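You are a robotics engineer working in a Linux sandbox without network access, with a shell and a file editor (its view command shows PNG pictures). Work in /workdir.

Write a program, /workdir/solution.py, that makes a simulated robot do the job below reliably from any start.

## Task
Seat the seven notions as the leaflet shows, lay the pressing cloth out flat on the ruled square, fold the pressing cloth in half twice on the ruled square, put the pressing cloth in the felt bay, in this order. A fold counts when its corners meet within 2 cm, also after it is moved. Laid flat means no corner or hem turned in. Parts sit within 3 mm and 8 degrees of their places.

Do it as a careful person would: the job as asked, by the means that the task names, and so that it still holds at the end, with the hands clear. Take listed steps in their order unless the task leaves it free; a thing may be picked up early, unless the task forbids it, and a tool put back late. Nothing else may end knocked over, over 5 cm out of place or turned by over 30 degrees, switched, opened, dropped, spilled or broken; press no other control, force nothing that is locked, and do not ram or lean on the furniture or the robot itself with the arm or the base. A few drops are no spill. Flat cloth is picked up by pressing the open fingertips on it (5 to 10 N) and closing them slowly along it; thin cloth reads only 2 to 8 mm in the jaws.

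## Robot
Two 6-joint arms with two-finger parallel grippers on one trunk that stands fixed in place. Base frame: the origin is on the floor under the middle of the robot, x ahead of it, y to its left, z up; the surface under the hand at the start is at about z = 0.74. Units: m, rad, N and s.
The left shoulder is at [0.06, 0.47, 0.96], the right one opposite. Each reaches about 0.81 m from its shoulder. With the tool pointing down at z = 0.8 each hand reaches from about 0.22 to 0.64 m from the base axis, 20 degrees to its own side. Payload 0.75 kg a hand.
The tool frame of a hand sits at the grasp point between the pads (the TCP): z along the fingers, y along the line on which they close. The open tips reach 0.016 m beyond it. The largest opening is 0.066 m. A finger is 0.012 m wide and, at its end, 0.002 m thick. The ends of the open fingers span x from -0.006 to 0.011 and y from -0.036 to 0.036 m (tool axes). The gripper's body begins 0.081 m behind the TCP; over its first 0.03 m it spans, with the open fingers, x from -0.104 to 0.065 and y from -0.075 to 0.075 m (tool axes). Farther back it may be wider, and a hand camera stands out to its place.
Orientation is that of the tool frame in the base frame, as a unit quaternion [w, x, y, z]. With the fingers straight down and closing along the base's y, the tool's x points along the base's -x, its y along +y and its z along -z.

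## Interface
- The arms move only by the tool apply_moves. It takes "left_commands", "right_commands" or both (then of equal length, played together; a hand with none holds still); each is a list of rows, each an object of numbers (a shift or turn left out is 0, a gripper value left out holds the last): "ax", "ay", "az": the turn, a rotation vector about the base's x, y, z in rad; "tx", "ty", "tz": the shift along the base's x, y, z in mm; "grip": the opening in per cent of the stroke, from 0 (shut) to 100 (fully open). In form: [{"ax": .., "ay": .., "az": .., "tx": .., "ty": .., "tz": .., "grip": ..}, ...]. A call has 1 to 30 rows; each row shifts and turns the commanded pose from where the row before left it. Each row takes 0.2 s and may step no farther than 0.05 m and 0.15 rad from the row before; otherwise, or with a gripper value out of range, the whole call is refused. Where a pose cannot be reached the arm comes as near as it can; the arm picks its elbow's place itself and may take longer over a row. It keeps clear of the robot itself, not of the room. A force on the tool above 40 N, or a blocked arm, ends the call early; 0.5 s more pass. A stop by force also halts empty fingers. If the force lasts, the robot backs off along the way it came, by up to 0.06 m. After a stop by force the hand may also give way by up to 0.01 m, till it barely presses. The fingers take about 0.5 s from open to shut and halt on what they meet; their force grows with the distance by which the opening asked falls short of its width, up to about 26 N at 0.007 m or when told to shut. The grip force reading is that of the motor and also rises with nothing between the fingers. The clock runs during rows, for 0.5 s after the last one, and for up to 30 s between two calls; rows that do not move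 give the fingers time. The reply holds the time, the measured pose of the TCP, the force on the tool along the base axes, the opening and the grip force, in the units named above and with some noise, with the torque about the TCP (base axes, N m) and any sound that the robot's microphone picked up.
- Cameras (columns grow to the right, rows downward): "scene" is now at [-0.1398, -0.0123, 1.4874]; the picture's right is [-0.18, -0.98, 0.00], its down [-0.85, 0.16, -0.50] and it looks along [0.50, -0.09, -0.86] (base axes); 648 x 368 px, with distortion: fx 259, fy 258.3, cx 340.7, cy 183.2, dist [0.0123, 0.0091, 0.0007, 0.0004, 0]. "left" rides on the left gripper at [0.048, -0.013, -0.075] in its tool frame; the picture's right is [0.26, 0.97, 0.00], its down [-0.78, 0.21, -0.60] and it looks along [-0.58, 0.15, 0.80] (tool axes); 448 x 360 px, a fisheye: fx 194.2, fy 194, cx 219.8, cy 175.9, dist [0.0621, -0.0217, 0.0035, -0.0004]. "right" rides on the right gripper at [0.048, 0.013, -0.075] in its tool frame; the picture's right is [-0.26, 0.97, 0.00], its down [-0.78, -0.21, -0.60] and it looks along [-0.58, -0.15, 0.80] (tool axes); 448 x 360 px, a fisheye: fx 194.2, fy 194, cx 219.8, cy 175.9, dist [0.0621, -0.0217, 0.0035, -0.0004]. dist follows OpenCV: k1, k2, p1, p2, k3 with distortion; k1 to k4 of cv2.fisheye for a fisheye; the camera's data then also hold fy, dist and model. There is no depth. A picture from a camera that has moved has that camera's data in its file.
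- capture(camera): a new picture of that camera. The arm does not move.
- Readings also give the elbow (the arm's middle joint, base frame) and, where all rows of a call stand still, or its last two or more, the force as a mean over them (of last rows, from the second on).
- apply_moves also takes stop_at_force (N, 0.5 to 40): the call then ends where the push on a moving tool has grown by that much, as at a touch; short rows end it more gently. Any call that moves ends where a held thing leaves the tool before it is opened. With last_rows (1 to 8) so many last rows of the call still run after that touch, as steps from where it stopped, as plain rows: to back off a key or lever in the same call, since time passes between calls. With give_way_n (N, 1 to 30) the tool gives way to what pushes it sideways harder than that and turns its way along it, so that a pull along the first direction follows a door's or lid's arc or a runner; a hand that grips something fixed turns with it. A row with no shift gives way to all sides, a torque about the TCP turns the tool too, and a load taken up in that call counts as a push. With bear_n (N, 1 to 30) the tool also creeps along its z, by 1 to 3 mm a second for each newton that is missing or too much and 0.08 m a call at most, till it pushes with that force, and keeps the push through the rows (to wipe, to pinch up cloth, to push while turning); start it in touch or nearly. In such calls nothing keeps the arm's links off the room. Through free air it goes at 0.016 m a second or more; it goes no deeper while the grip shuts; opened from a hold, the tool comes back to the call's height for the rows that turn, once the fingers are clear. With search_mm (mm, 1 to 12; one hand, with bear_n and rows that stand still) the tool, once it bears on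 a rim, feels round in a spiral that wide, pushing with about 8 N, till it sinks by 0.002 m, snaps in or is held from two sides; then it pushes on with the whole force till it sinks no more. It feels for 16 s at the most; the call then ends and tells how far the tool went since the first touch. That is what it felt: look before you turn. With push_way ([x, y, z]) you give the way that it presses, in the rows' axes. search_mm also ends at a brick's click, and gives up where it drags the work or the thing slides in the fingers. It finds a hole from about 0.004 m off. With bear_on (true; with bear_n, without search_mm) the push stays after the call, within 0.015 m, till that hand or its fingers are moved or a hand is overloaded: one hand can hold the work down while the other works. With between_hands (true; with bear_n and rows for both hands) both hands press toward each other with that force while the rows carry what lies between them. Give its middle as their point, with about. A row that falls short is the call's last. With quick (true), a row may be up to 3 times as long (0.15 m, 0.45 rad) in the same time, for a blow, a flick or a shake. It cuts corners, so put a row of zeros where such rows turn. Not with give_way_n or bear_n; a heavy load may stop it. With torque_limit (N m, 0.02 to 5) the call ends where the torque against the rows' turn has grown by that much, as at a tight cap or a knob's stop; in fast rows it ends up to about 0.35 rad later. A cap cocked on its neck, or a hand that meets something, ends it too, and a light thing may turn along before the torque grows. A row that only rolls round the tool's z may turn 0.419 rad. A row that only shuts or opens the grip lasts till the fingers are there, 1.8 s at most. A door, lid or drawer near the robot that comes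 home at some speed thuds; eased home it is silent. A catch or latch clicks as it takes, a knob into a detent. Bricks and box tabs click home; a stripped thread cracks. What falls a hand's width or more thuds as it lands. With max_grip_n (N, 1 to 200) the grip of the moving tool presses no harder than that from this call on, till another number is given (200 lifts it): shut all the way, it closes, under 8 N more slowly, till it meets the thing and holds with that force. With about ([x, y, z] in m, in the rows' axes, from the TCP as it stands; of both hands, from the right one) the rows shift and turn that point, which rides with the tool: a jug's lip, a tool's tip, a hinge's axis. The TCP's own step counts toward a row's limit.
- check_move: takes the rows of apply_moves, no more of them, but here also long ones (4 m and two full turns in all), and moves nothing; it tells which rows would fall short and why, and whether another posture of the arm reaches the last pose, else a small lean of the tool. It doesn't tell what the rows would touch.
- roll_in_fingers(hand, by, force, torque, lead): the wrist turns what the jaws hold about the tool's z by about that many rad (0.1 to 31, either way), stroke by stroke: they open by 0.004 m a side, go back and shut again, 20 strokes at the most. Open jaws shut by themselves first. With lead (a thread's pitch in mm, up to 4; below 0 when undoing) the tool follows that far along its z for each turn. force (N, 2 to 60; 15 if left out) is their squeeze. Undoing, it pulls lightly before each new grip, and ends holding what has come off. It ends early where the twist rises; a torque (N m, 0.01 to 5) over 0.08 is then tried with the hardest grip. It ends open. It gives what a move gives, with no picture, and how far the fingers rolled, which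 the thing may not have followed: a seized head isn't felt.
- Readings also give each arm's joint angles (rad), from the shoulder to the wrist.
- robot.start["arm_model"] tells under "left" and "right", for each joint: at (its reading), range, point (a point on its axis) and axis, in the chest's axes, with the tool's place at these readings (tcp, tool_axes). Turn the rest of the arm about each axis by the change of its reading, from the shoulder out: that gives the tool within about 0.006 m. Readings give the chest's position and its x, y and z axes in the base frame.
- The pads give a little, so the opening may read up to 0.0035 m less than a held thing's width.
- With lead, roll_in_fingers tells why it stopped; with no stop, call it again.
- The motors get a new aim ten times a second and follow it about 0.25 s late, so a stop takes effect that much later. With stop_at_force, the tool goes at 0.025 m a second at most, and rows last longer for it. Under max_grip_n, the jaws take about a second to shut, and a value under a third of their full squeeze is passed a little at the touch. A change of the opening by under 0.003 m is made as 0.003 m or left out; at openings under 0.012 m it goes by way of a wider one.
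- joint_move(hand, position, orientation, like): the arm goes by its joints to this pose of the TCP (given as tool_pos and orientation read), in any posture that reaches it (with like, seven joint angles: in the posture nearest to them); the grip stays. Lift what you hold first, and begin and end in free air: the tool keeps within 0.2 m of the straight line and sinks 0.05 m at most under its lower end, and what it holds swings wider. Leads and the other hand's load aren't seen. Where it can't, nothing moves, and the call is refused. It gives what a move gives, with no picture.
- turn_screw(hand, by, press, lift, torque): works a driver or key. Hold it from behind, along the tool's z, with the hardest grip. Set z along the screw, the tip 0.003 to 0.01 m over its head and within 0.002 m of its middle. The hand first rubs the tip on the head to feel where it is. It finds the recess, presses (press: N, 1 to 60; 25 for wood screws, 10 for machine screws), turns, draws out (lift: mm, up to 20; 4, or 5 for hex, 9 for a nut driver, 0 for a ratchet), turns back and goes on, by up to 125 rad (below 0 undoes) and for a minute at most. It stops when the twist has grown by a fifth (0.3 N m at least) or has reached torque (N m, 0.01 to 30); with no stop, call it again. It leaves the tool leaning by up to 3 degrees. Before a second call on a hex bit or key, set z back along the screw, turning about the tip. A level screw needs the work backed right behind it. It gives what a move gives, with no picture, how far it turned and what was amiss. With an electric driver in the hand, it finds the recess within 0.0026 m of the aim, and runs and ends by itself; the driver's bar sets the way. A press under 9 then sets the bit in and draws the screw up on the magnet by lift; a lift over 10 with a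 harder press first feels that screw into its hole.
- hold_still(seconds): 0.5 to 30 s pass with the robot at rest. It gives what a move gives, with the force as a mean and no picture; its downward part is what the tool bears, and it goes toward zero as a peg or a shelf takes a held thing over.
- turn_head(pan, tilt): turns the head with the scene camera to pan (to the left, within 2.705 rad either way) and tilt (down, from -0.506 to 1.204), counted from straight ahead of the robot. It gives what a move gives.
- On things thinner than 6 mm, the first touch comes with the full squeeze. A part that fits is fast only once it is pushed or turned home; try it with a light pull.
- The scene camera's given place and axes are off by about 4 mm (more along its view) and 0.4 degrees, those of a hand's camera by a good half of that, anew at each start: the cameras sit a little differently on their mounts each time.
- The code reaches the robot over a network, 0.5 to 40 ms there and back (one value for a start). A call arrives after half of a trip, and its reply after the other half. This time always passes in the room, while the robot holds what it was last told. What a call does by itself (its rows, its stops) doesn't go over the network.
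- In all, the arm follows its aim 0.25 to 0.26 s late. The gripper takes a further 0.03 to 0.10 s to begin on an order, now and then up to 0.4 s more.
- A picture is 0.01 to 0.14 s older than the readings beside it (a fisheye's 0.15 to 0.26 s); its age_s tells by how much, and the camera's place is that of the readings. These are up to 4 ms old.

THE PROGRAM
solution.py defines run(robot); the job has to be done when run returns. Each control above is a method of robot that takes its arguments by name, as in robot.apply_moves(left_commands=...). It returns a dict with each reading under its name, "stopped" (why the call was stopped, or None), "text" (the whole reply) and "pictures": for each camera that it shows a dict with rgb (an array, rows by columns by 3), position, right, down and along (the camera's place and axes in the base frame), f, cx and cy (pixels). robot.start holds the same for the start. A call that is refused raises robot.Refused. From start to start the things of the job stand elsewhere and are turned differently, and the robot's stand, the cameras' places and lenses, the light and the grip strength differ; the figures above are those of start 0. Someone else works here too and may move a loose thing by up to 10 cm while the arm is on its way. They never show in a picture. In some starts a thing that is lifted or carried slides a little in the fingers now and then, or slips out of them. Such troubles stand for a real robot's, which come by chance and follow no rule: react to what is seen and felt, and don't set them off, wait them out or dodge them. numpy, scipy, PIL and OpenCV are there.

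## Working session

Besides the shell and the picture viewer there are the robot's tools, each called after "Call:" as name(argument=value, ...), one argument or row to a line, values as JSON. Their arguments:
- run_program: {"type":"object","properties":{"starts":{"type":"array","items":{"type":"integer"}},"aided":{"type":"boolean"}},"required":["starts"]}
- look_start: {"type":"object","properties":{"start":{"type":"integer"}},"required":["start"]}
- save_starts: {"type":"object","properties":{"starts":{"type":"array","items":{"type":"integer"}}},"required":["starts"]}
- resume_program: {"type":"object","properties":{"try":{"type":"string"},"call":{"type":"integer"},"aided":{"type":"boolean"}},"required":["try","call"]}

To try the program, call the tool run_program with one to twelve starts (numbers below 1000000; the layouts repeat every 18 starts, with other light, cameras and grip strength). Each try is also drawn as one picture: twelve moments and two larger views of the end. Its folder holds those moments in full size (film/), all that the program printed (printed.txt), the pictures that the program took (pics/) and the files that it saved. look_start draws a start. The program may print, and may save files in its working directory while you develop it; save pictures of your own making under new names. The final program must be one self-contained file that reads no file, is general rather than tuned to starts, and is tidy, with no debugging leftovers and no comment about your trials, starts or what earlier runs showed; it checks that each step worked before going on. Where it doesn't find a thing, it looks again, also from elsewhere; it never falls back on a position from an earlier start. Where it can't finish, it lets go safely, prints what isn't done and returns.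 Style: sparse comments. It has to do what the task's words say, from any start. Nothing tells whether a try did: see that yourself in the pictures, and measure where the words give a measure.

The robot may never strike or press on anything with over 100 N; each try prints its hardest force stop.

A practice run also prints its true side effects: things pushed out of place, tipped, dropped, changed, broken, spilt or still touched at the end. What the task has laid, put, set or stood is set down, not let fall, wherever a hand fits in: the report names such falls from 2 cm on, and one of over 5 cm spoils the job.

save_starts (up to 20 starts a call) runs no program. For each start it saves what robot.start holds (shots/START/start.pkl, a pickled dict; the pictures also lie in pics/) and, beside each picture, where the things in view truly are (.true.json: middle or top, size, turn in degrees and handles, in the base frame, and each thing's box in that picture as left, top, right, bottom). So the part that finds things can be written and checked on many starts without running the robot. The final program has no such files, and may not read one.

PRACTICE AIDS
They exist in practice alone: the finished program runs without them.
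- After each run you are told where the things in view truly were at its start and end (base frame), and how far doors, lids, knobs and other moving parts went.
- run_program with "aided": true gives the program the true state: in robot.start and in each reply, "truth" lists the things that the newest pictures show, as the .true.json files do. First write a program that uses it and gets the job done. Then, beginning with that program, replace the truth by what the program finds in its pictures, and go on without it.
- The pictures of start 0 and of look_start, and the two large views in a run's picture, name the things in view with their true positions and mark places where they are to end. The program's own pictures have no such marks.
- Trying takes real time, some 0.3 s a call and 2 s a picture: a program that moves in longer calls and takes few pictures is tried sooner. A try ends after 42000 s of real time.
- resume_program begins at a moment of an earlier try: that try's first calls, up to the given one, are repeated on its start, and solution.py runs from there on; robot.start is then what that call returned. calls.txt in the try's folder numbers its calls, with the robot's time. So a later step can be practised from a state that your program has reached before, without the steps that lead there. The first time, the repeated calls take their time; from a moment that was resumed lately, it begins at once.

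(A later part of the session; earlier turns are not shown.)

```bash
cd /workdir && cat src/b_robot.py && cat src/g_cloth.py
```

```text
JOINTS = [0, 1, 3, 4, 5, 6]
PLAY = np.array([5.0, 10.0, 9.0, 1.0, 2.0, 2.0]) * 1e-3
STIFFNESS = np.array([60.0, 220.0, 250.0, 25.0, 25.0, 10.0])
# Joint zeros, sag of shoulder and elbow, tool offset, base offset and base yaw.
ARM_SPREAD = np.r_[np.radians([1.5, 1, 1, 4, 3, 3]), 0.01, 0.02, [0.001] * 3, [0.006] * 3, 0.006, 0.006, 0.002, 0.006]
DRAG = 0.45
PAD = np.array([0.003, 0.0, 0.0])
TIP = 0.016
OPENING = 0.066
REACH = 0.575
FINGER_OUTLINE = np.array([[-0.0115, 0.0356, -0.0141], [-0.0009, 0.0326, 0.0153],
                           [0.0089, 0.0329, 0.016], [0.0119, 0.0438, -0.0027]])
BODY = np.array([[[-0.04, -0.075, -0.12], [0.04, 0.075, -0.081]], [[-0.04, -0.04, -0.23], [0.062, 0.04, -0.065]],
                 [[-0.107, -0.035, -0.18], [0, 0.035, -0.095]]])
PLATFORM = Solid(flat_pose(0, 0, 0), [-0.5, -0.8, -0.2], [0.172, 0.8, 0.095])


def finger_points(width, side):
    back, across, outer = lattice(np.r_[0:0.04:0.004, 0.04:0.1:0.01], [0, 0.5, 1], [0, 0.5, 1]).T
    return np.c_[(0.006 + 0.15 * back) * across - (0.004 + 0.36 * back) * (1 - across),
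                 side * (width / 2 + outer * np.minimum(0.002 + 0.48 * back, 0.042)), TIP - back]


def hand_points(width):
    """Points on the fingers and on the gripper's body, in the frame of the pads."""
    body = [lattice(*(np.linspace(a, b, n) for a, b, n in zip(*box, (7, 7, 3)))) for box in BODY]
    return np.concatenate([finger_points(width, side) for side in (1, -1)] + body)


def hand_solids(pose):
    return [Solid(pose, *box) for box in BODY]


def clearance(pose, width, solids):
    points = pose(hand_points(width))
    return min(solid.gap(points) for solid in solids)


def tool_axes(yaw, lean=(0.0, 0.0)):
    """Fingers down with the camera looking toward yaw, then leaning so that they point along lean."""
    return turn([lean[1], -lean[0], 0.0]) @ turn(UP * yaw) @ DOWN


def yaw_and_lean(R):
    angle = np.arccos(np.clip(-R[2, 2], -1, 1))
    lean = unit(R[:2, 2]) * angle
    return bearing(-(turn([-lean[1], lean[0], 0.0]) @ R)[:, 0]), lean


class Arm:
    """An arm whose true pose is learnt from its camera; poses are those of the middle of its pads."""

    def __init__(self, name, start):
        model, chest = start["arm_model"][name], np.array(start["chest position"])
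        self.name, self.side = name, 1 if name == "left" else -1
        self.zero = np.array(model["at"])[JOINTS]
        self.limits = np.array(model["range"])[JOINTS]
        self.pivots = np.array(model["point"])[JOINTS] + chest
        self.axes = unit(np.array(model["axis"])[JOINTS])
        u, _, v = np.linalg.svd(np.array(model["tool_axes"]).T)
        self.rest = Pose(np.array(model["tcp"]) + chest, u @ v)
        self.shoulder = self.pivots[1]
        self.errors, self.doubt = np.zeros(len(ARM_SPREAD)), np.diag(ARM_SPREAD ** 2)
        self.mount_error = np.zeros(3)
        self.slack, self.strain = np.zeros(6), np.zeros(6)
        self.read(start)

    def read(self, reply):
        w, x, y, z = reply[self.name + "_orientation"]
        self.reading = Pose(reply[self.name + "_tool_pos"], Rotation.from_quat([x, y, z, w]).as_matrix())
        angles = np.array(reply[self.name + "_joint angles"])[JOINTS]
        self.q = self.solve(self.reading, angles, lambda q: self.nominal(q)[0])
        self.pose = self.true(self.q)
        self.width = reply[self.name + "_grip_width"]
        self.force = np.array(reply[self.name + "_force"])

    def nominal(self, q):
        R, t, axes, pivots = np.eye(3), np.zeros(3), [], []
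        for axis, pivot, angle in zip(self.axes, self.pivots, q - self.zero):
            axes.append(R @ axis)
            pivots.append(R @ pivot + t)
            R = R @ turn(axis * angle)
            t = pivots[-1] - R @ pivot
        pose = Pose(t, R) * self.rest
        return pose, np.vstack([np.cross(axes, pose.p - np.array(pivots)).T, np.array(axes).T])

    def true(self, q, errors=None):
        e = self.errors if errors is None else errors
        bent = q + e[:6]
        bent[1:3] += e[6:8] * self.nominal(q)[1][2, 1:3]
        return Pose(e[14:17], turn(UP * e[17])) * self.nominal(bent)[0] * Pose(e[8:11] + PAD, turn(e[11:14]))

    def solve(self, goal, q, forward=None):
        forward = forward or self.true
        for _ in range(12):
            miss = forward(q).twist_to(goal)
            if length(miss) < 2e-5:
                break
            J = self.nominal(q)[1]
            q = q + np.clip(np.linalg.solve(J.T @ J + 1e-5 * np.eye(6), J.T @ miss), -0.4, 0.4)
        return q

    def learn(self, twist, info):
        slope = np.stack([self.pose.twist_to(self.true(self.q, self.errors + 1e-5 * e)) / 1e-5
                          for e in np.eye(len(self.errors))], 1)
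        info = info @ np.linalg.inv(np.eye(6) + np.diag([0.0005 ** 2] * 3 + [0.002 ** 2] * 3) @ info)
        self.doubt = np.linalg.inv(np.linalg.inv(self.doubt) + slope.T @ info @ slope)
        self.errors = self.errors + self.doubt @ slope.T @ info @ twist
        self.doubt += np.diag((ARM_SPREAD / 50) ** 2)
        self.pose = self.true(self.q)

    def outward(self, p):
        return bearing(np.asarray(p)[:2] - self.shoulder[:2])

    def lean_to_reach(self, p, limit=REACH):
        """The least outward lean with which the pads get to p."""
        way = heading(self.outward(p))
        for angle in np.radians(np.arange(0, 90, 1.0)):
            if length(p - 0.2 * (way * np.sin(angle) - UP * np.cos(angle)) - self.shoulder) < limit:
                break
        return way[:2] * angle

    def over(self, p, yaw=None):
        p = np.array(p, float)
        return Pose(p, tool_axes(self.outward(p) if yaw is None else yaw, self.lean_to_reach(p)))

    def reaches(self, pose, limit=REACH + 0.008):
        return length(pose([0, 0, -0.2]) - self.shoulder) < limit

    def between(self, a, b, part):
        (yaw_a, lean_a), (yaw_b, lean_b) = yaw_and_lean(a.R), yaw_and_lean(b.R)
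        yaw_a, yaw_b = (self.outward(p) + wrap(yaw - self.outward(p)) for p, yaw in ((a.p, yaw_a), (b.p, yaw_b)))
        return Pose(a.p + (b.p - a.p) * part, tool_axes(yaw_a + (yaw_b - yaw_a) * part, lean_a + (lean_b - lean_a) * part))

    def rows(self, poses, loads):
        """Rows through these poses that press down with these loads and allow for friction in the joints and below."""
        rows, q, slack = [], self.q, self.slack
        last = self.nominal(q + slack + self.strain)[0]
        for pose, before, load in zip(poses, poses[:1] + poses, loads):
            ahead = self.solve(pose, q)
            slack = np.clip(slack + np.clip(8 * (ahead - q), -1.2 * PLAY, 1.2 * PLAY), -PLAY, PLAY)
            J = self.nominal(ahead)[1][:3]
            way = (pose.p - before.p) * [1, 1, 0]
            self.strain = load * (DRAG * way / max(length(way), 0.002) - UP) @ J / STIFFNESS
            q, command = ahead, self.nominal(ahead + slack + self.strain)[0]
            step = last.twist_to(command)
            step /= max(1, length(step[:3]) / 0.049, length(step[3:]) / 0.148)
            last = last.nudged(step)
            rows.append(dict(zip(("tx", "ty", "tz", "ax", "ay", "az"), map(float, step * [1e3, 1e3, 1e3, 1, 1, 1]))))
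        return rows, q + slack


class Rig:
    def __init__(self, robot):
        self.robot = robot
        self.left, self.right = self.arms = [Arm(name, robot.start) for name in ("left", "right")]
        self.scene_fix = Pose(np.zeros(3), np.eye(3))
        self.gains = {camera: np.ones(3) for camera in ("scene", "left", "right")}
        self.mat = self.tray = None
        self.fixtures = []
        self.cloth_y, self.free = 0.0, (-1, 1)
        self.folded_side = None

    def take(self, reply):
        for arm in self.arms:
            arm.read(reply)
            if reply["stopped"]:
                arm.slack, arm.strain = np.zeros(6), np.zeros(6)
        self.reply = reply
        return not reply["stopped"] and "out of reach" not in reply["text"]

    def play(self, paths, grips=None, loads=0.0, **options):
        """Runs one pose a row for each arm; False if the call stopped or fell short.

        Cloth that shifts between moving fingers stops a call as if it had been lost, so the rows then go on.
        """
        first, count = 0, len(next(iter(paths.values())))
        while first < count:
            commands, aims = {}, {}
            for arm, poses in paths.items():
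                rows, aims[arm] = arm.rows(poses[first:first + 30], np.broadcast_to(loads, count)[first:])
                if grips and arm in grips:
                    for row, width in zip(rows, np.broadcast_to(grips[arm], count)[first:]):
                        row["grip"] = float(np.clip(100 * width / OPENING, 0, 100))
                commands[arm.name + "_commands"] = rows
            done = self.take(self.robot.apply_moves(**commands, **options))
            for arm, aim in aims.items():
                arm.slack, arm.strain = np.clip(aim - arm.q, -PLAY, PLAY) * done, arm.strain * done
            shifted = grips and re.search(r"row (\d+).*held thing left", self.reply["stopped"] or "")
            if not (done or shifted):
                if "other arm" in self.reply["text"]:
                    self.part()
                return False
            first += 30 if done else int(shifted[1])
        return True

    def part(self):
        """Frees hands that are in each other's way."""
        x, y, _ = 8 * unit(at_height(self.left.pose([0, 0, -0.12]) - self.right.pose([0, 0, -0.12]), 0))
        self.take(self.robot.apply_moves(**{arm.name + "_commands": [{"tx": float(arm.side * x), "ty": float(arm.side * y), "tz": 2.0}] * 3
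                                            for arm in self.arms}))

    def move(self, routes, step=0.03, grips=None, **options):
        """Takes the arms together along lists of waypoints, easing in and out."""
        routes = {arm: [arm.pose] + (route if isinstance(route, list) else [route]) for arm, route in routes.items()}
        legs = []
        for i in range(len(next(iter(routes.values()))) - 1):
            size = 1e-4
            for arm, route in routes.items():
                swing = 4 * length(route[i].twist_to(arm.between(route[i], route[i + 1], 0.25))[3:])
                size = max(size, length(route[i + 1].p - route[i].p) / step, swing / min(0.11, 8 * step))
            legs.append(size)
        marks = np.r_[0, np.cumsum(legs)]
        speeds = np.ones(int(np.ceil(marks[-1])))
        if marks[-1] * step > 0.012 and step > 0.006:
            speeds = np.r_[0.4, speeds, 0.5, 0.2, 0.05]
        places = np.interp(np.cumsum(speeds) / speeds.sum() * marks[-1], marks, np.arange(len(marks)))
        paths = {arm: [arm.between(route[i], route[i + 1], t - i) for t in places for i in [min(int(t), len(legs) - 1)]]
                 for arm, route in routes.items()}
        return self.play(paths, grips, **options)

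    def settle(self, goals, within=0.0015, tries=4):
        for _ in range(tries):
            misses = {arm: arm.pose.twist_to(goal) for arm, goal in goals.items()}
            off = {arm: goals[arm] for arm, miss in misses.items() if length(miss[:3]) > within or length(miss[3:]) > 0.015}
            if not off:
                return True
            if not self.move(off, step=0.01):
                return False
        return False

    def go(self, arm, route, step=0.03, width=None, within=0.004):
        route = route if isinstance(route, list) else [route]
        done = self.move({arm: route}, step, None if width is None else {arm: width})
        if done:
            self.settle({arm: route[-1]}, within)
        return done

    def grip(self, widths, rows=1, **options):
        """Takes the fingers to these openings, evenly over the rows."""
        commands = {arm.name + "_commands": [{"grip": float(np.clip(100 * w / OPENING, 0, 100))}
                                             for w in np.linspace(arm.width, width, rows + 1)[1:]]
                    for arm, width in widths.items()}
        return self.take(self.robot.apply_moves(**commands, **options))

    def let_go(self, arms, width, rows=3):
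        for _ in range(3):
            self.grip({arm: width for arm in arms}, rows)
            if all(arm.width > width - 0.004 for arm in arms):
                return

    def pause(self, seconds=0.5):
        self.take(self.robot.hold_still(seconds=seconds))

    def look(self, arm):
        self.pause()
        view = View(self.robot.capture(camera=arm.name)["pictures"][arm.name], self.gains[arm.name])
        view.mount = (arm.reading.inverse() * view.pose).shifted(-PAD - arm.mount_error)
        view.opening = arm.width
        return view.placed(arm.pose * view.mount)

    def scene(self):
        view = View(self.robot.capture(camera="scene")["pictures"]["scene"], self.gains["scene"])
        return view.placed(self.scene_fix * view.pose)

    def park(self, *arms):
        routes = {}
        for arm in arms:
            rest = arm.over([0.33, arm.side * 0.5, 1.02], 0.0)
            if length(rest.p - arm.pose.p) > 0.03:
                routes[arm] = [arm.pose.shifted(UP * np.clip(0.9 - arm.pose.p[2], 0, 0.2)), rest]
        if routes:
            self.move(routes, step=0.035)

    def make_way(self, arm):
        self.park(*(other for other in self.arms if other is not arm))


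def tip_of(arm):
    return arm.pose([0, 0, TIP])


def fingers_offset(view):
    """How far the open fingers lie from where the camera's given mount puts them."""
    curves = []
    for side in (1, -1):
        corners = FINGER_OUTLINE * [1, side, 1] - PAD
        for a, b, count in zip(corners, corners[1:], (14, 6, 14)):
            ends = [a + (b - a) * 0.15, b - (b - a) * 0.15]
            curves.append(segment(*ends[::-side], count))
    points, along = joined(curves)
    view, grey = view.placed(view.mount), view.rgb.mean(-1) / 255
    fit = Fit(lambda x: (view.project(points + x), view.project(points + x + 1e-4 * along)),
              lambda uv: rise(sample(grey, uv)), [0.003] * 3, [12, 8, 4, 2], least=0.08)
    return fit.x if fit.good.mean() > 0.7 else None
INSET = 0.022
HALF_HOLD = 0.125
CHANCE = np.random.default_rng(0)


def surroundings(rig):
    leaflet = rig.mat * Pose([MAT[0] / 2, 0, 0], turn([0, 0.35, 0]))
    return [PLATFORM, Solid(leaflet, [0, -0.24, 0], [0.05, 0.26, 0.29])] + rig.fixtures


def touching(p, yaw, lean):
    """The pose in which both fingertips touch the level of p, on either side of it."""
    R = tool_axes(yaw, lean * heading(yaw)[:2])
    return Pose(p - R @ [0.001, 0, TIP] + UP * 0.005 * abs(np.sin(lean)), R)


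def pinch_pose(arm, p, ridge, width, solids, stray=0.45):
    """The easiest pose that pinches up a ridge through p, with its cost; None if there is none."""
    ridge = arm.outward(p) + wrap(ridge - arm.outward(p), np.pi)
    options = sorted(((lean ** 2 + 3 * off ** 2 + 0.1 * (ridge + off - arm.outward(p)) ** 2, ridge + off, lean)
                      for off in np.linspace(-stray, stray, 7) for lean in np.radians(np.arange(-19, 39, 3.8))))
< truncated lines 317-372 >
...pot]
    rig.move(routes, 0.035, dict.fromkeys(poses, width))


def corner_near(rig, arm, p, within=0.03):
    corners = close_map(rig, arm).corners(p, within)
    return corners[0] if corners else None


def fingertip(arm, p, yaw=None):
    """The pose in which the shut fingers end at p."""
    lean = arm.lean_to_reach(p + UP * TIP) - np.clip((0.26 - p[0]) / 0.04, 0, 1) * np.array([0.25, 0])
    R = tool_axes(arm.outward(p) if yaw is None else yaw, lean)
    return Pose(p - R @ [0.001, 0, TIP] + UP * 0.005 * np.sin(length(lean)), R)


def can_touch(arm, p):
    return length(arm.lean_to_reach(p + UP * TIP)) < 0.6 and p[0] > 0.21


def put_finger(rig, arm, p, load=6.0):
    pose = fingertip(arm, p)
    rig.go(arm, [arm.pose.shifted(UP * np.clip(0.84 - arm.pose.p[2], 0, 0.2)), pose.shifted(UP * 0.08),
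                 pose.shifted(UP * 0.03)], width=0.0, within=0.003)
    return rig.play({arm: [pose.shifted(UP * z) for z in (0.022, 0.012, 0.005, 0.001, 0, 0)]},
                    loads=np.array([0, 0, 0, 0, 0.5, 1]) * load)


def stroke(rig, arm, route, load=6.0, step=0.012):
    points = np.concatenate([np.linspace(a, b, int(length(b - a) / step) + 2)[1:] for a, b in zip(route, route[1:])])
    poses = [fingertip(arm, p) for p in itertools.takewhile(lambda p: can_touch(arm, p), points)]
    return bool(poses) and rig.play({arm: poses}, loads=load)


def lift(rig, *arms, by=0.05):
    rig.move({arm: arm.pose.shifted(UP * by) for arm in arms}, 0.02)


def release_cloth(rig, arms, away=np.zeros(3)):
    """Lets go and lifts the hands, shutting them to feel whether cloth has clung to a finger."""
    for width in (0.034, 0.05, OPENING):
        rig.let_go(arms, width)
        rig.move({arm: [arm.pose.shifted(away + UP * 0.025), arm.pose.shifted(2 * away + UP * 0.06)] for arm in arms}, 0.015)
        rig.grip(dict.fromkeys(arms, 0.0))
        arms = [arm for arm in arms if holds_cloth(arm)]
        if not arms:
            return
        rig.move({arm: arm.pose.shifted(-2 * away - UP * 0.055) for arm in arms}, 0.015)


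def put_down(rig):
    """Lowers whatever cloth the hands hold and lets go of it."""
    arms = [arm for arm in rig.arms if arm.width < 0.014]
    low = {arm: arm.pose.shifted(UP * (TABLE + 0.025 - tip_of(arm)[2])) for arm in arms if holds_cloth(arm)}
    low = {arm: pose for arm, pose in low.items() if pose.p[2] < arm.pose.p[2] and pose(hand_points(0))[:, 2].min() > TABLE + 0.015}
    if low:
        rig.move(low, 0.015)
    if arms:
        release_cloth(rig, arms)


def slide(rig, route):
    """Draws the cloth along under a fingertip, with the arm that gets farthest and pulls rather than pushes."""
    def ease(arm):
        points = np.linspace(route[0], route[-1], 12)
        reached = len(list(itertools.takewhile(lambda p: can_touch(arm, p), points)))
        return reached - length(arm.lean_to_reach(route[-1] + UP * TIP))

    arm = max(rig.arms, key=ease)
    if can_touch(arm, route[0]):
        rig.make_way(arm)
        if put_finger(rig, arm, route[0]):
            stroke(rig, arm, route)
        lift(rig, arm)


def shift_cloth(rig, local, shift):
    """Slides the cloth, known by points on it in the mat's frame, by its leading side."""
    across = np.abs((local - local.mean(0)) @ [shift[1], -shift[0]]) / length(shift)
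    depth = local @ unit(shift)
    lane = across < max(0.03, across.min() + 0.01)
    start = local[lane & (depth > depth[lane].max() - 0.025)].mean(0) - 0.008 * unit(shift)
    end = np.clip(start + shift, [-0.17, 2 * rig.cloth_y - 0.17], [0.16, 0.2])
    gate = [[0.09, 0.15]] if start[1] > 0.22 else []
    slide(rig, [rig.mat([x, y, 0]) for x, y in [start] + gate + [end]])


def shift_corner(rig, corner, shift):
    """Slides a corner by the point nearest to it that a fingertip reaches."""
    spots = [at_height(corner.p + depth * corner.inward, TABLE) for depth in np.arange(0.04, 0.14, 0.01)]
    start = next((p for p in spots if any(can_touch(arm, p) for arm in rig.arms)), spots[-1])
    slide(rig, [start, start + shift])


def shake_out(rig, spots):
    """Pinches the cloth up at the first of these spots that a hand gets to and lays it trailing on the ruled square."""
    for spot, arm in itertools.product(spots, rig.arms[::-1]):
        pose = pinch_pose(arm, spot, 0.0, 0.04, surroundings(rig), 1.5)
        if pose is not None:
            hover(rig, {arm: pose})
            look_on_mat(rig, arm)
            if pinch(rig, {arm: pose}, 0.04):
                route = [cloth_place(rig)([0, arm.side * y, z]) for y, z in ((-0.1, 0.36), (-0.04, 0.25), (0.13, 0.02))]
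                rig.move({arm: [arm.over(p) for p in [spot + UP * 0.36] + route]}, 0.018)
            release_cloth(rig, [arm])
            return
    raise Failed("the cloth lies where the fingers do not get to it")


def bring_onto_mat(rig, middle, within):
    for _ in range(8):
        cloth = survey(rig)
        checks = find_checks(cloth.view, rig.mat)
        if checks is not None and rig.tray.local(checks.mean(0))[1] < 0.125:
            spots = sorted(checks, key=lambda p: length(p - rig.tray(BAY)))
            shake_out(rig, [at_height(p, rig.tray.p[2]) for p in spots[::20]])
        elif checks is not None:
            local = rig.mat.local(checks)[:, :2]
            shift = np.add(middle, [0, rig.cloth_y]) - (local.min(0) + local.max(0)) / 2
            if length(shift) < within:
                return cloth
            shift_cloth(rig, local, shift * (1 + 0.015 / length(shift)))
    raise Failed("the cloth could not be brought onto the ruled square")


def held_at(rig, x, z, inward, half):
    """Both hands with a hem, x ahead of the middle of the ruled square and z above it.

    inward is the angle from the x axis at which the diagonals run into the cloth from the held corners.
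    """
    poses = {}
    for arm in rig.arms:
        p = rig.mat([x, rig.cloth_y + arm.side * half, z])
        lean = arm.lean_to_reach(p + UP * 0.01, REACH + 0.005)
        lean = lean if length(lean) > 0.25 else 0.25 * heading(arm.outward(p))[:2]
        yaw = arm.outward(p) + np.clip(wrap(arm.twist - arm.side * inward - arm.outward(p)), -1.6, 1.6)
        R = tool_axes(yaw, lean)
        poses[arm] = Pose(p - R @ [0, 0, TIP - 0.004], R)
    return poses


def carry_hem(rig, stations, step=0.018):
    stations = [held_at(rig, *station) for station in stations]
    return rig.move({arm: [station[arm] for station in stations] for arm in rig.arms}, step)


def choose_pair(rig, cloth):
    """Two points of the outline for the left and right hand, and the shift that brings both within reach.

    Neighbouring corners come first. Cloth that has been handled is doubled on the side by which it hung, so that
    side comes last, and chance keeps a choice that did not help from being made for ever.
    """
    solids, options = surroundings(rig), []
    room = max(0.0, rig.mat.local(cloth.plan.points[cloth.mask])[:, 0].min(initial=0) + 0.21)
    shifts = sorted((shift for shift in lattice(*[np.arange(-3, 4) * 0.03] * 2, [0]) if shift[0] >= -room), key=length)
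    for pair in itertools.permutations(cloth.corners()[:6], 2):
        a, b = pair
        span = length(a.p - b.p)
        if not 0.06 < span < CLOTH + 0.02 or a.p[1] < b.p[1] - 0.04:
            continue
        doubt = a.misfit + b.misfit + (0 if a.next_to(b) else 0.7 + 3 * abs(span - 0.27))
        if rig.folded_side is not None:
            side = unit((a.p + b.p) / 2 - cloth.plan.points[cloth.mask].mean(0))
            doubt += 4 * abs(span - 0.28) + max(0.0, side @ rig.folded_side) ** 4 + 0.6 * CHANCE.random()
        for shift in shifts:
            moved = [Corner(corner.p + shift, corner.hems) for corner in pair]
            if length(shift) and any((np.abs(rig.mat.local(c.p)[:2]) > MAT / 2 - 0.02).any() for c in moved):
                continue
            poses = [corner_pose(arm, corner, solids) for arm, corner in zip(rig.arms, moved)]
            if None not in poses:
                options.append((doubt + poses[0].cost + poses[1].cost + 6 * length(shift), a, b, shift))
                break
    return min(options, key=lambda option: option[0])[1:] if options else None


def take_corner(rig, arm, corner, solids):
    for width in [0.05] * 4 if rig.folded_side is None else (0.035, 0.039, 0.044, 0.05):
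        pose = corner_pose(arm, corner, solids) or arm.over(at_height(corner.p, TABLE + TIP))
        hover(rig, {arm: pose})
        seen = corner_near(rig, arm, corner.p, 0.09)
        if seen is None:
            return False
        moved, corner = length(seen.p - corner.p), seen
        pose = corner_pose(arm, corner, solids)
        if moved > 0.035:
            continue
        if pose is None:
            return False
        if pinch(rig, {arm: pose}, width):
            arm.twist = yaw_and_lean(pose.R)[0] - bearing(corner.inward)
            return True
    return False


def take_two_corners(rig, a, b):
    """Takes the corners one after the other; the first is lifted aside to make room for the other hand."""
    orders = []
    for (first, own), (second, other) in itertools.permutations(zip(rig.arms, (a, b))):
        aside = other.p + 0.235 * unit(unit(own.p - other.p) + [0, 1.2 * first.side, 0])
        if length(a.p - b.p) > 0.235 and a.p[1] - b.p[1] > 0.19:
            aside = own.p
        orders.append((length(aside - rig.mat.p), first, own, aside, second, other))
    _, first, own, aside, second, other = min(orders, key=lambda order: order[0])
    if not take_corner(rig, first, own, surroundings(rig)):
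        return False
    if aside is not own.p:
        yaw = yaw_and_lean(first.pose.R)[0]
        rig.move({first: [first.over(p + UP * 0.06, yaw) for p in (own.p, aside)]}, 0.015)
    return take_corner(rig, second, other, surroundings(rig) + hand_solids(first.pose)) and holds_cloth(first)


def cloth_place(rig):
    """Where the spread cloth is to lie: on the ruled square, with its corners in reach."""
    return rig.mat * flat_pose(max(0.412 - rig.mat.p[0], -0.008), rig.cloth_y, 0, 0)


def draw_along(rig, paths):
    """Presses shut fingertips on the cloth and takes it along these paths."""
    starts = {arm: path[0] for arm, path in paths.items()}
    if any(length(arm.pose.p - start.p) > 0.06 for arm, start in starts.items()):
        hover(rig, starts, 0.0)
    done = press(rig, starts, dict.fromkeys(starts, 0.0)) and rig.play(paths, loads=6.0)
    lift(rig, *paths)
    return done


def lay_out(rig, way):
    """Lets the cloth hang from both hands and lays it down trailing, away from the robot if way is 1."""
    inward = np.pi / 2 + way * np.pi / 4
    start = max(0.21 - rig.mat.p[0], -0.24) if way > 0 else -0.16
    end = way * rig.mat.local(cloth_place(rig).p)[0] + 0.132
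    x = np.clip(rig.mat.local((rig.left.pose.p + rig.right.pose.p) / 2)[0], -0.1, 0.05)
    if not carry_hem(rig, [(x, 0.12, inward, 0.12)]):
        return False
    half = length(tip_of(rig.left) - tip_of(rig.right)) / 2
    if half < 0.108:
        carry_hem(rig, [(x, 0.12, inward, max(2 * half - 0.12, 0.05))])
    else:
        half = HALF_HOLD
    if not carry_hem(rig, [(x, 0.315, inward, half), (way * start, 0.31, inward, half)]):
        return False
    rig.pause(1.0)
    path = [(0, 0.285), (0.07, 0.245), (0.14, 0.175), (0.2, 0.1), (0.245, 0.045), (0.28, 0.018), (end - start, 0.01)]
    return carry_hem(rig, [(way * (start + x), z, inward, half) for x, z in path], 0.014) and half == HALF_HOLD


def spread_pinches(rig, way):
    """Lets go of the laid cloth and draws the two pinched corners apart."""
    ahead, left = way * rig.mat.R[:, 0], rig.mat.R[:, 1]
    spots = {arm: at_height(tip_of(arm), TABLE) - 0.012 * ahead for arm in rig.arms}
    release_cloth(rig, rig.arms, 0.01 * ahead)
    paths = {arm: [fingertip(arm, spot + t * 0.016 * arm.side * left) for t in np.linspace(0, 1, 7)] for arm, spot in spots.items()}
    rig.move({arm: path[0].shifted(UP * 0.045) for arm, path in paths.items()})
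    draw_along(rig, paths)


def close_look(rig, arm, corner):
    """The corner as the hand's camera shows it from above."""
    hover(rig, {arm: fingertip(arm, corner.p + 0.01 * corner.inward)})
    return close_map(rig, arm).square_corner(corner) or corner


def sweep_out(rig, arm, corner, pin):
    """Brushes a corner that is turned over outward, while the other hand holds the cloth down."""
    other = rig.right if arm is rig.left else rig.left
    put_finger(rig, other, pin)
    start, end = (corner.p + depth * corner.inward + UP * 0.0035 for depth in (2 * corner.short + 0.025, 0.012))
    pose = fingertip(arm, start)
    rig.go(arm, [pose.shifted(UP * 0.06), pose.shifted(UP * 0.02), pose], 0.02, width=0.013, within=0.001)
    stroke(rig, arm, [start, end], 0, 0.005)
    rig.play({arm: [fingertip(arm, at_height(end, TABLE))] * 4}, loads=np.array([2, 5, 6, 6]))
    lift(rig, arm, other)
    rig.park(other)


def sides_of(corners):
    """The lengths of the near, right, far and left side."""
    return np.array([length(a.p - b.p) for a, b in zip(corners, corners[1:] + corners[:1])])


def smooth(rig):
    """The spread cloth once no corner is turned in; None if brushing does not get it flat."""
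    swept = np.zeros(4)
    while True:
        cloth = survey(rig)
        corners = cloth.sheet()
        if corners is None or cloth.area < 0.8 * CLOTH ** 2:
            return None
        for i in np.argsort([-corner.short for corner in corners]):
            arm, corner = rig.left if i in (0, 3) else rig.right, corners[i]
            if corner.short > 0.008:
                rig.make_way(arm)
                corner = close_look(rig, arm, corner)
            if corner.short > (0.007, 0.011, 0.013)[int(swept[i])]:
                break
        else:
            return cloth if cloth.area > 0.9 * CLOTH ** 2 and cloth.dent(corners) < 0.014 else None
        if swept[i] == 2:
            return None
        swept[i] += 1
        sweep_out(rig, arm, corner, (corners[3 - i].p + corners[i ^ 1].p * 2 + corners[i ^ 2].p * 3) / 6)


def hang_and_lay(rig):
    cloth = bring_onto_mat(rig, [np.interp(rig.mat.p[0], [0.45, 0.5], [-0.025, -0.045]), -0.02], 0.025)
    for _ in range(3):
        pair = choose_pair(rig, cloth)
        if pair is None:
            shake_out(rig, [at_height(p, TABLE) for p in [c.p + INSET * c.inward for c in cloth.corners()] + list(cloth.rim[::40])])
            return False
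        a, b, shift = pair
        if not length(shift):
            break
        for arm, corner in zip(rig.arms, (a, b)):
            if corner_pose(arm, corner, surroundings(rig)) is None:
                shift_corner(rig, corner, shift * 1.3)
        cloth = survey(rig)
    way = 1 if np.cross(b.p - a.p, a.inward + b.inward)[2] < 0 else -1
    done = take_two_corners(rig, a, b) and lay_out(rig, way)
    rig.folded_side = way * rig.mat.R[:, 0]
    if done:
        spread_pinches(rig, way)
    else:
        put_down(rig)
    return done
```

```bash
cd /workdir && sed -n 18,82p src/g_cloth.py; cat p.sh; cat e78.py; cat tr.py; cat lg.sh
```

```text
    """The easiest pose that pinches up a ridge through p, with its cost; None if there is none."""
    ridge = arm.outward(p) + wrap(ridge - arm.outward(p), np.pi)
    options = sorted(((lean ** 2 + 3 * off ** 2 + 0.1 * (ridge + off - arm.outward(p)) ** 2, ridge + off, lean)
                      for off in np.linspace(-stray, stray, 7) for lean in np.radians(np.arange(-19, 39, 3.8))))
    for cost, yaw, lean in options:
        pose = touching(p, yaw, lean)
        if arm.reaches(pose) and clearance(pose, width, solids) > 0.005:
            pose.cost = cost
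            return pose
    return None


def corner_pose(arm, corner, solids):
    return pinch_pose(arm, at_height(corner.p + INSET * corner.inward, TABLE), bearing(corner.inward), 0.05, solids)


def holds_cloth(arm):
    return 0.0007 < arm.width < 0.012


def press(rig, poses, widths, load=6.5):
    above = {arm: pose.shifted(UP * 0.008) for arm, pose in poses.items()}
    rig.move({arm: [pose.shifted(UP * 0.03), pose] for arm, pose in above.items()}, 0.02, widths)
    rig.settle(above, 0.0015, 4)
    return rig.play({arm: [pose.shifted(UP * z) for z in (0.005, 0.002, 0, 0, 0)] for arm, pose in poses.items()},
                    loads=np.array([0, 0, 0, 0.5, 1]) * load)


def gather(rig, poses, width, load=6.5, pace=0.006):
    """Shuts the fingers along the cloth under pressure, which a stopped call takes off."""
    press(rig, poses, dict.fromkeys(poses, width), load)
    for _ in range(6):
        if rig.grip(dict.fromkeys(poses, 0.0), int(max(arm.width for arm in poses) / pace) + 1):
            return
        rig.play({arm: [arm.pose.shifted(UP * (pose.p[2] - arm.pose.p[2]))] * 2 for arm, pose in poses.items()}, loads=load)


def pinch(rig, poses, width):
    """A narrow, light pinch takes the top layer alone, a wide one takes all that lies under the fingers."""
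    gather(rig, poses, width, 130 * width)
    rig.move({arm: arm.pose.shifted(UP * 0.02) for arm in poses}, 0.008)
    return all(holds_cloth(arm) for arm in poses)


def survey(rig):
    rig.park(*rig.arms)
    rig.pause()
    return ClothMap(rig.scene(), rig.mat, free=rig.free)


def close_map(rig, arm, height=0.001):
    return ClothMap(look_on_mat(rig, arm), rig.mat, 0.001, height, rig.free)


def hover(rig, poses, width=OPENING):
    """Takes the hands to where their cameras have these poses' fingertips in clear view."""
    routes = {}
    for arm, pose in poses.items():
        spot = pose.shifted(UP * 0.075)
        routes[arm] = [arm.pose.shifted(UP * np.clip(0.86 - arm.pose.p[2], 0, 0.2)), spot.shifted(UP * 0.05), spot]
    rig.move(routes, 0.035, dict.fromkeys(poses, width))


def corner_near(rig, arm, p, within=0.03):
    corners = close_map(rig, arm).corners(p, within)
#!/bin/bash
# p.sh eN.py RUN 'params'
cd /workdir; (echo "$3"; cat $1) > ep.py; ./x.sh ep.py $2
def rel(tag,o=None):
    keep('state '+tag,_scene(RIG)); T=1e3*own(RIG); M=T.mean(0)*[1,1,0]+UP*1e3*(TABLE+(o or 0)) if o is not None else 1e3*tip_of(RIG.right)
    BRIEF.append(f"{SPY.n} {tag} {str((T-M).round().astype(int).tolist()).replace(' ','')} gap {int(max(length(a-b) for a,b in itertools.combinations(T,2)))} w {1e3*RIG.right.width:.1f} open {SPY.truth['pressing cloth']['lies_open']}")
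K=dict(side=0.055,bite=0.061,th=0.0015,load=6,lean=0.0,z=0.008,open=0.045,back=0.0,dx=0.0); K.update(Q)
def body(robot):
    rig,L,R=resume(robot); cloth=survey(rig)
    if not lies_as(cloth,QUARTER): cloth=reshape(rig,cloth,second_fold,TURNED_STRIP,QUARTER); mark(rig,'f2')
    rel('f2',0); c=cloth.sheet(); ahead=unit(c[2].p-c[1].p); left=np.cross(UP,ahead)
    hem=loose_corner(rig,c[2].p,-ahead,0.004)-K['side']*ahead; BRIEF.append(f'hem {(1e3*(own(rig).mean(0)-hem)).round()}')
    pinch_edge(rig,{R:(hem,left,bearing(ahead))},K['bite'],0.0,0.25,K['load'],K['th']); BRIEF.append(f'force {R.force}')
    rig.grip({R:0.0}); rel('shut'); keep('held shut',rig.look(R))
    rig.move({R:[R.pose.shifted(UP*0.03),R.pose.shifted(UP*0.19+0.02*left-0.03*ahead)]},0.012); keep('held up',rig.look(R)); rel('up')
    def at(t,z,back=0):
        Rr=tool_axes(0.0,[0.1,-K['lean']*t]); return Pose(rig.tray(BAY+[0.085-K['side']-K['dx']*(1-t)-0.5*back,0.1-0.128*t+back,z])-Rr@[0,0,TIP],Rr)
    rig.move({R:[at(0,0.2),at(0,0.15)]},0.018); rig.pause(1.0); mark(rig,'over')
    rig.move({R:[at(t,z) for t,z in ((0.3,0.118),(0.5,0.098),(0.7,0.065),(0.9,0.035))]},0.01); rel('low')
    rig.move({R:at(1,K['z'],K['back'])},0.006); keep('held down',rig.look(R)); rel('down')
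    rig.let_go([R],K['open'],5); rel('open'); rig.move({R:[R.pose.shifted(-0.05*R.pose.R[:,2]),R.pose.shifted(UP*0.09)]},0.012); keep('held laid',rig.look(R),spot=rig.tray(BAY)); survey(rig); rel('laid',0.008)
from dev import *
ims=[]
for r in sys.argv[1].split(','):
    for v in views(r):
        if v.fisheye and v.tag in ('held shut','held up','held down','held laid'): ims.append(label(cv2.resize(upright(v)[:,44:404],(240,240)),r+' '+v.tag))
        if v.tag=='state laid': ims.append(label(zoom(v,tpos(v,'felt bay','top'),0.14,240)[0],r))
show('a',montage(ims,5,1.0))
#!/bin/bash
# lg.sh RUN START FROM-REGEX LINES
awk "/$3/{p=1} p" /workdir/runs/$1_start$2/log.txt | grep -v "not (\|release_cloth\|put_down" | head -${4:-40} | sed 's/, /,/g; s/  */ /g; s/the force on the tool changed.*/force/; s/array//; s/== call//' | cut -c1-${5:-170}
```

```bash
cd /workdir && cat e70.py; cat build.py; ls; cat dev*.py 2>/dev/null | head -150
```

```text
def corners_mm():
    return (1e3*(np.array(SPY.truth['pressing cloth']['own_corners'])-SPY.truth['ruled square']['top'])).round().astype(int)
def note(tag,ok=True):
    mark(RIG,tag)
    if 'pressing cloth' not in SPY.truth: BRIEF2.append(f"{SPY.n} {tag}{'' if ok else ' NO'}"); return
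    T=corners_mm(); g=sorted(int(length(a-b)) for a,b in itertools.combinations(T,2) if length(a-b)<100); g=g[-1:] if len(g)>2 else g
    print('   ',T.tolist(),'top',round(1e3*(SPY.truth['pressing cloth']['top_z']-TABLE)),g)
    BRIEF2.append(f"{SPY.n} {tag}{'' if ok else ' NO'} {g or SPY.truth['pressing cloth']['lies_open']}")
def wrap_fn(name,f,cls=None):
    o=getattr(cls,name) if cls else globals()[name]
    def g(*a,**k):
        r=o(*a,**k); f(r,*a); return r
    setattr(cls,name,g) if cls else globals().__setitem__(name,g)
LAST={}
def say(name,f=lambda r:r,cls=None): wrap_fn(name,lambda r,*a:print(SPY.n,name,None if r is None else f(r),[round(1e3*x.width,1) for x in RIG.arms]),cls)
def shape():
    c=LAST['cloth']; C=c.sheet(); LOG[-1]['tag']='state'; print('    area',round(c.area/0.09,3),C and round(1e3*c.dent(C)),C and [(mm(k.p)[:2],round(1e3*k.short)) for k in C])
wrap_fn('survey',lambda r,*a:LAST.update(cloth=r))
def told(r,c,sh):
    if LAST.get('told') is not c and sh!=WHOLE: LAST['told']=c; note({STRIP:'f1',TURNED_STRIP:'turn',QUARTER:'f2'}[sh],r); shape()
    elif not r: print('   not',sh)
wrap_fn('lies_as',told)
wrap_fn('smooth',lambda r,*a:(note('flat',r is not None),shape()))
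wrap_fn('hang_and_lay',lambda r,*a:r or note('hang',False))
wrap_fn('stow',lambda r,*a:note('stowed',r))
wrap_fn('make_room',lambda r,*a:'STATE' in globals() or note('seated'))
for n in 'sweep_out pinch_edge lay_out release_cloth shift_corner shift_cloth take_two_corners first_fold second_fold take_folded shake_out put_down'.split(): say(n)
say('loose_corner',lambda p:mm(p)[:2]); say('close_look',lambda c:(mm(c.p)[:2],round(1e3*c.short)))
wrap_fn('choose_pair',lambda *a:LOG[-1].update(tag='state pair'))
say('choose_pair',lambda r:([(mm(c.p)[:2],c.blue,float(round(c.misfit,2))) for c in r[:2]],r[2]))
say('landing',lambda e:([mm(tip_of(x)) for x in RIG.arms],[mm(p)[:2] for p in e.values()],'pressing cloth' in SPY.truth and corners_mm().tolist()),Page)
say('take',cls=Page); say('take',cls=Crease)
_dt=draw_taut
def peek(rig,cloth,tag):
    c=cloth.sheet(); look_down(rig,c[2].p,lengthwise(c)); LOG[-1]['tag']='held '+tag; LOG[-1]['spot']=c[2].p-0.015*(rig.mat.R[:,0]-rig.mat.R[:,1])
def draw_taut(rig,cloth):
    peek(rig,cloth,'before'); _dt(rig,cloth); peek(rig,cloth,'after')
wrap_fn('landing',lambda *a:keep('held page',RIG.look(RIG.right),spot=tip_of(RIG.right)),Page)
def body(robot):
    try: chain(robot)
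    finally:
        if Q.get('brief'): BRIEF.append(' | '.join(BRIEF2))
def chain(robot):
    exec(Q.get('do',''),globals())
    if 'STATE' not in globals() and not Q.get('cloth'):
        n=[0]
        def limit(*a):
            n[0]+=1
            if n[0]>Q.get('rounds',2): raise Failed('dev limit')
            return _saf(*a)
        _saf=spread_and_fold; globals()['spread_and_fold']=limit
        return real_run(robot)
    global NOTIONS
    if Q.get('cloth'):
        rig,L,R=begin(robot); NOTIONS=the_notions(); find_tray(rig,NOTIONS); make_room(rig,NOTIONS)
    else: rig,L,R=resume(robot)
    if Q.get('k'): rig.folded_side=np.array(Q['k'],float)
    S=Q.get('first',0); cloth=None
    if S:
        steps=[(first_fold,WHOLE,STRIP),(turn_strip,STRIP,TURNED_STRIP),(second_fold,TURNED_STRIP,QUARTER)]
        cloth=smooth(rig) if S==1 else survey(rig)
        for step in steps[max(S-2,0):Q.get('last',9)-1]: cloth=reshape(rig,cloth,*step)
        if Q.get('last',9)<5 or (cloth is not None and stow(rig,cloth,NOTIONS)): return
    for k in range(Q.get('rounds',3 if S==0 else 0)):
        if Q.get('last')==1:
            if hang_and_lay(rig) and smooth(rig): return
            continue
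        cloth=spread_and_fold(rig)
        if cloth is not None and stow(rig,cloth,NOTIONS): return
import sys, glob, pickle
src="\n\n".join(open(f).read() for f in sorted(glob.glob('/workdir/src/*.py')))
if len(sys.argv)>1:
    src+="\n\n"+open('/workdir/devhook.py').read()+"\n\n"
    if len(sys.argv)>2:
        A=[pickle.load(open(f,'rb'))[1] for r in sys.argv[2].split(',') for f in glob.glob(f'/workdir/runs/{r}*/log.pkl')]
        src+="STATE="+repr(A[0][max(A[0])])+"\nSTATES_AT="+repr({s['clock']:s for S in A for s in S.values() if 'clock' in s})+"\n"
    src+=open(sys.argv[1]).read()
open('/workdir/solution.py','w').write(src)
compile(src,'solution','exec')
all.sh
bak_src_087
bak_src_109
bak_src_143
bak_src_166
both.sh
build.py
cm.py
common.py
cs.py
cu.py
dev.py
devhook.py
e.py
e1.py
e10.py
e11.py
e12.py
e13.py
e14.py
e15.py
e16.py
e17.py
e18.py
e19.py
e2.py
e20.py
e21.py
e22.py
e23.py
e24.py
e25.py
e26.py
e27.py
e28.py
e29.py
e3.py
e30.py
e31.py
e32.py
e33.py
e34.py
e35.py
e36.py
e37.py
e38.py
e39.py
e4.py
e40.py
e41.py
e42.py
e43.py
e44.py
e45.py
e46.py
e47.py
e48.py
e49.py
e5.py
e50.py
e51.py
e52.py
e53.py
e54.py
e55.py
e56.py
e57.py
e58.py
e59.py
e6.py
e60.py
e61.py
e62.py
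e63.py
e64.py
e65.py
e66.py
e67.py
e68.py
e7.py
e70.py
e71.py
e72.py
e73.py
e74.py
e75.py
e76.py
e77.py
e78.py
e8.py
e9.py
ep.py
fs.py
geo.py
hf.py
hv.py
hw.py
hw2.py
hw3.py
hw4.py
hz.py
kin.py
last.py
lg.sh
matfit.py
mont.py
nv.py
old
p.sh
pics
plot.py
pnp0.pkl
pnp5.pkl
runs
sh.py
sheet.py
shots
solution.py
src
st.py
start0
t1.py
t_arch.py
t_c1.py
t_cand.py
t_cloth.py
t_det.py
t_det2.py
t_det3.py
t_drag.py
t_finger.py
t_flip.py
t_hand.py
t_hold.py
t_hold2.py
t_init.py
t_lim.py
t_pin.py
t_pink.py
t_prof.py
t_prof2.py
t_prof3.py
t_roll.py
t_spot.py
t_spot2.py
t_tab.py
t_tab2.py
t_thim.py
t_thim2.py
t_tray.py
t_tray2.py
t_tray3.py
t_z.py
tilt.py
tr.py
tv.py
v2.sh
v3.sh
v4.sh
view
x.sh
zc.py
zs.py
import glob, pickle, json, sys
def source(parts=None):
    return "\n\n".join(open(f).read() for f in sorted(glob.glob('/workdir/src/*.py')) if parts is None or f.split('/')[-1][0] in parts)
exec(compile(source(),'merged','exec'))
open('/workdir/view/merged.py','w').write(source())
from mont import montage
np.set_printoptions(precision=4,suppress=True,linewidth=170)
def loadpic(f):
    p=json.load(open(f[:-4]+'.json')); p['rgb']=cv2.imread(f)[:,:,::-1].copy(); return p
def show(f,rgb): cv2.imwrite('/workdir/view/'+f+'.png',np.ascontiguousarray(np.clip(rgb,0,255).astype(np.uint8)[:,:,::-1]))
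def truth(s):
    t={}
    for c in ['scene','left','right']:
        for th in json.load(open(f'/workdir/shots/{s}/pics/000_{c}.true.json'))['things']: t[th['name']]=th
    return t
def shot(s): return pickle.load(open(f'/workdir/shots/{s}/start.pkl','rb'))
def qR(q): return Rotation.from_quat([q[1],q[2],q[3],q[0]]).as_matrix()
def big(rgb,S): return cv2.resize(np.clip(rgb,0,255).astype(np.uint8),None,fx=S,fy=S,interpolation=cv2.INTER_CUBIC)
def dots(im,uv,S,col=(255,0,0),r=1):
    for u in np.reshape(uv,(-1,2)):
        if np.all(abs(u)<5000): cv2.circle(im,tuple((((u+0.5)*S-0.5)*16).astype(int)),int(r*16),col,-1,cv2.LINE_AA,4)
def views(run):
    L,S=pickle.load(open((glob.glob(f'/workdir/runs/{run}/log.pkl')+glob.glob(f'/workdir/runs/{run}*/log.pkl'))[0],'rb')); out=[]
    for d in L:
        v=View.__new__(View); v.opening=OPENING; v.rgb=cv2.imdecode(np.frombuffer(d['jpg'],np.uint8),1).astype(np.float32)/d.get('scale',1); v.pose=Pose(d['p'],d['R'])
        for k in d:
            if k not in ('p','R','jpg'): setattr(v,k,d[k])
        if 'mount' in d: v.mount=Pose(*d['mount'])
        v.mat=Pose(*d['mat']) if d.get('mat') else Pose(*S[max(S)]['mat']) if S else None
        out.append(v)
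    return out
def topview(v,xs,ys,cell,z=TABLE): return Plan(xs,ys,cell,z).draw(v)[::-1,::-1].copy()
def label(im,t):
    im=np.ascontiguousarray(np.clip(im,0,255).astype(np.uint8)); cv2.putText(im,str(t),(3,14),0,0.45,(255,255,0),1); return im
def upright(v): return v.rgb[::-1,::-1] if v.fisheye else v.rgb
def zoom(v,c,half=0.04,n=240):
    z=unit(c-v.pose.p); x=unit(np.cross(z,UP)); y=np.cross(z,x)
    g=np.linspace(-half,half,n); pts=c+g[None,:,None]*x+g[:,None,None]*y
    return np.clip(cv2.remap(v.rgb,v.project(pts).astype(np.float32),None,cv2.INTER_CUBIC),0,255).astype(np.uint8), pts
def tpos(v,n,key='centre'): return np.array(v.truth[n][key])+v.mat.p-v.truth['ruled square']['top']
NAMES=['blue cotton reel','red cotton reel','black cotton reel','tailors thimble','round tape measure','little pincushion','chalk pen']
import pickle, traceback, time
np.set_printoptions(precision=4,suppress=True,linewidth=170)
LOG=[]; RIG=None
_init=Rig.__init__
def _spy_init(s,r):
    global RIG
    _init(s,r); RIG=s
Rig.__init__=_spy_init
class Spy:
    def __init__(s,r): s.r=r; s.start=r.start; s.Refused=r.Refused; s.n=0; s.truth={}; s.note(r.start); s.clock=0
    def note(s,rep):
        for t in rep.get('truth',None) or []: s.truth[t['name']]=t
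    def __getattr__(s,k):
        f=getattr(s.r,k)
        def g(**kw):
            rep=f(**kw); s.n+=1; s.note(rep); s.clock=rep.get('clock',s.clock)
            if k!='check_move' and (rep['stopped'] or 'out of reach' in rep['text']):
                print('   [call',s.n,'stop]',rep['stopped'],[l[:150] for l in rep['text'].split('\n') if 'out of reach' in l])
            if 'sound' in rep['text'] or 'heard' in rep['text']: print('   [call',s.n,']',[l[:150] for l in rep['text'].split('\n') if 'sound' in l or 'heard' in l])
            return rep
        return g
def keep(tag,view,**extra):
    v=copy.copy(view); d=dict(tag=tag,scale=0.85,mat=None if RIG is None or RIG.mat is None else (RIG.mat.p,RIG.mat.R),call=SPY.n,jpg=cv2.imencode('.png',np.clip(v.rgb*0.85,0,255).round().astype(np.uint8))[1].tobytes(),p=v.pose.p,R=v.pose.R,focal=v.focal,centre=v.centre,dist=v.dist,fisheye=v.fisheye,truth=copy.deepcopy(SPY.truth),**extra)
    if hasattr(v,'mount'): d['mount']=(v.mount.p,v.mount.R); d['opening']=v.opening
    LOG.append(d)
def state(rig):
    return dict(clock=SPY.clock,room=(float(rig.cloth_y),tuple(map(float,rig.free))),tray=rig.tray and (rig.tray.p.tolist(),rig.tray.R.tolist()),mat=(rig.mat.p.tolist(),rig.mat.R.tolist()),fix=(rig.scene_fix.p.tolist(),rig.scene_fix.R.tolist()),gains={k:v.tolist() for k,v in rig.gains.items()},arms=[(a.errors.tolist(),a.doubt.tolist(),a.mount_error.tolist()) for a in rig.arms])
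def restore(rig,s):
    rig.mat=Pose(*s['mat']); rig.scene_fix=Pose(*s['fix']); rig.gains.update({k:np.array(v) for k,v in s.get('gains',{}).items()})
    for a,(e,d,m) in zip(rig.arms,s['arms']): a.errors=np.array(e); a.doubt=np.array(d); a.mount_error=np.array(m); a.pose=a.true(a.q)
    global NOTIONS
    NOTIONS=[]
    if s.get('tray'):
        rig.tray=Pose(*s['tray']); NOTIONS=the_notions()
        for n in NOTIONS: n.seated=True; n.pose=rig.tray*Pose(n.seat,np.eye(3))
        if 'room' in s: rig.cloth_y,rig.free=s['room']; rig.fixtures=tray_solids(rig.tray,NOTIONS)+[Solid(rig.mat,[-0.22,rig.free[1]+0.008,0],[0.05,0.5,0.013])]
        else: make_room(rig,NOTIONS)
STATES={}
def mark(rig,tag):
    STATES[SPY.n]=state(rig); print('== call',SPY.n,'t',SPY.clock,tag)
BRIEF=[]
def devrun(robot,body):
    global SPY
    import io, contextlib
    SPY=Spy(robot); out=io.StringIO()
    with contextlib.redirect_stdout(out):
        try: body(SPY)
        except Failed as e: print(traceback.format_exc()[-1500:]); BRIEF.append('FAILED '+str(e))
        except Exception: print(traceback.format_exc()[-2500:]); BRIEF.append(traceback.format_exc()[-700:])
    pickle.dump((LOG,STATES),open('log.pkl','wb')); open('log.txt','w').write(out.getvalue())
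    print('\n'.join(BRIEF) if BRIEF else out.getvalue())
```

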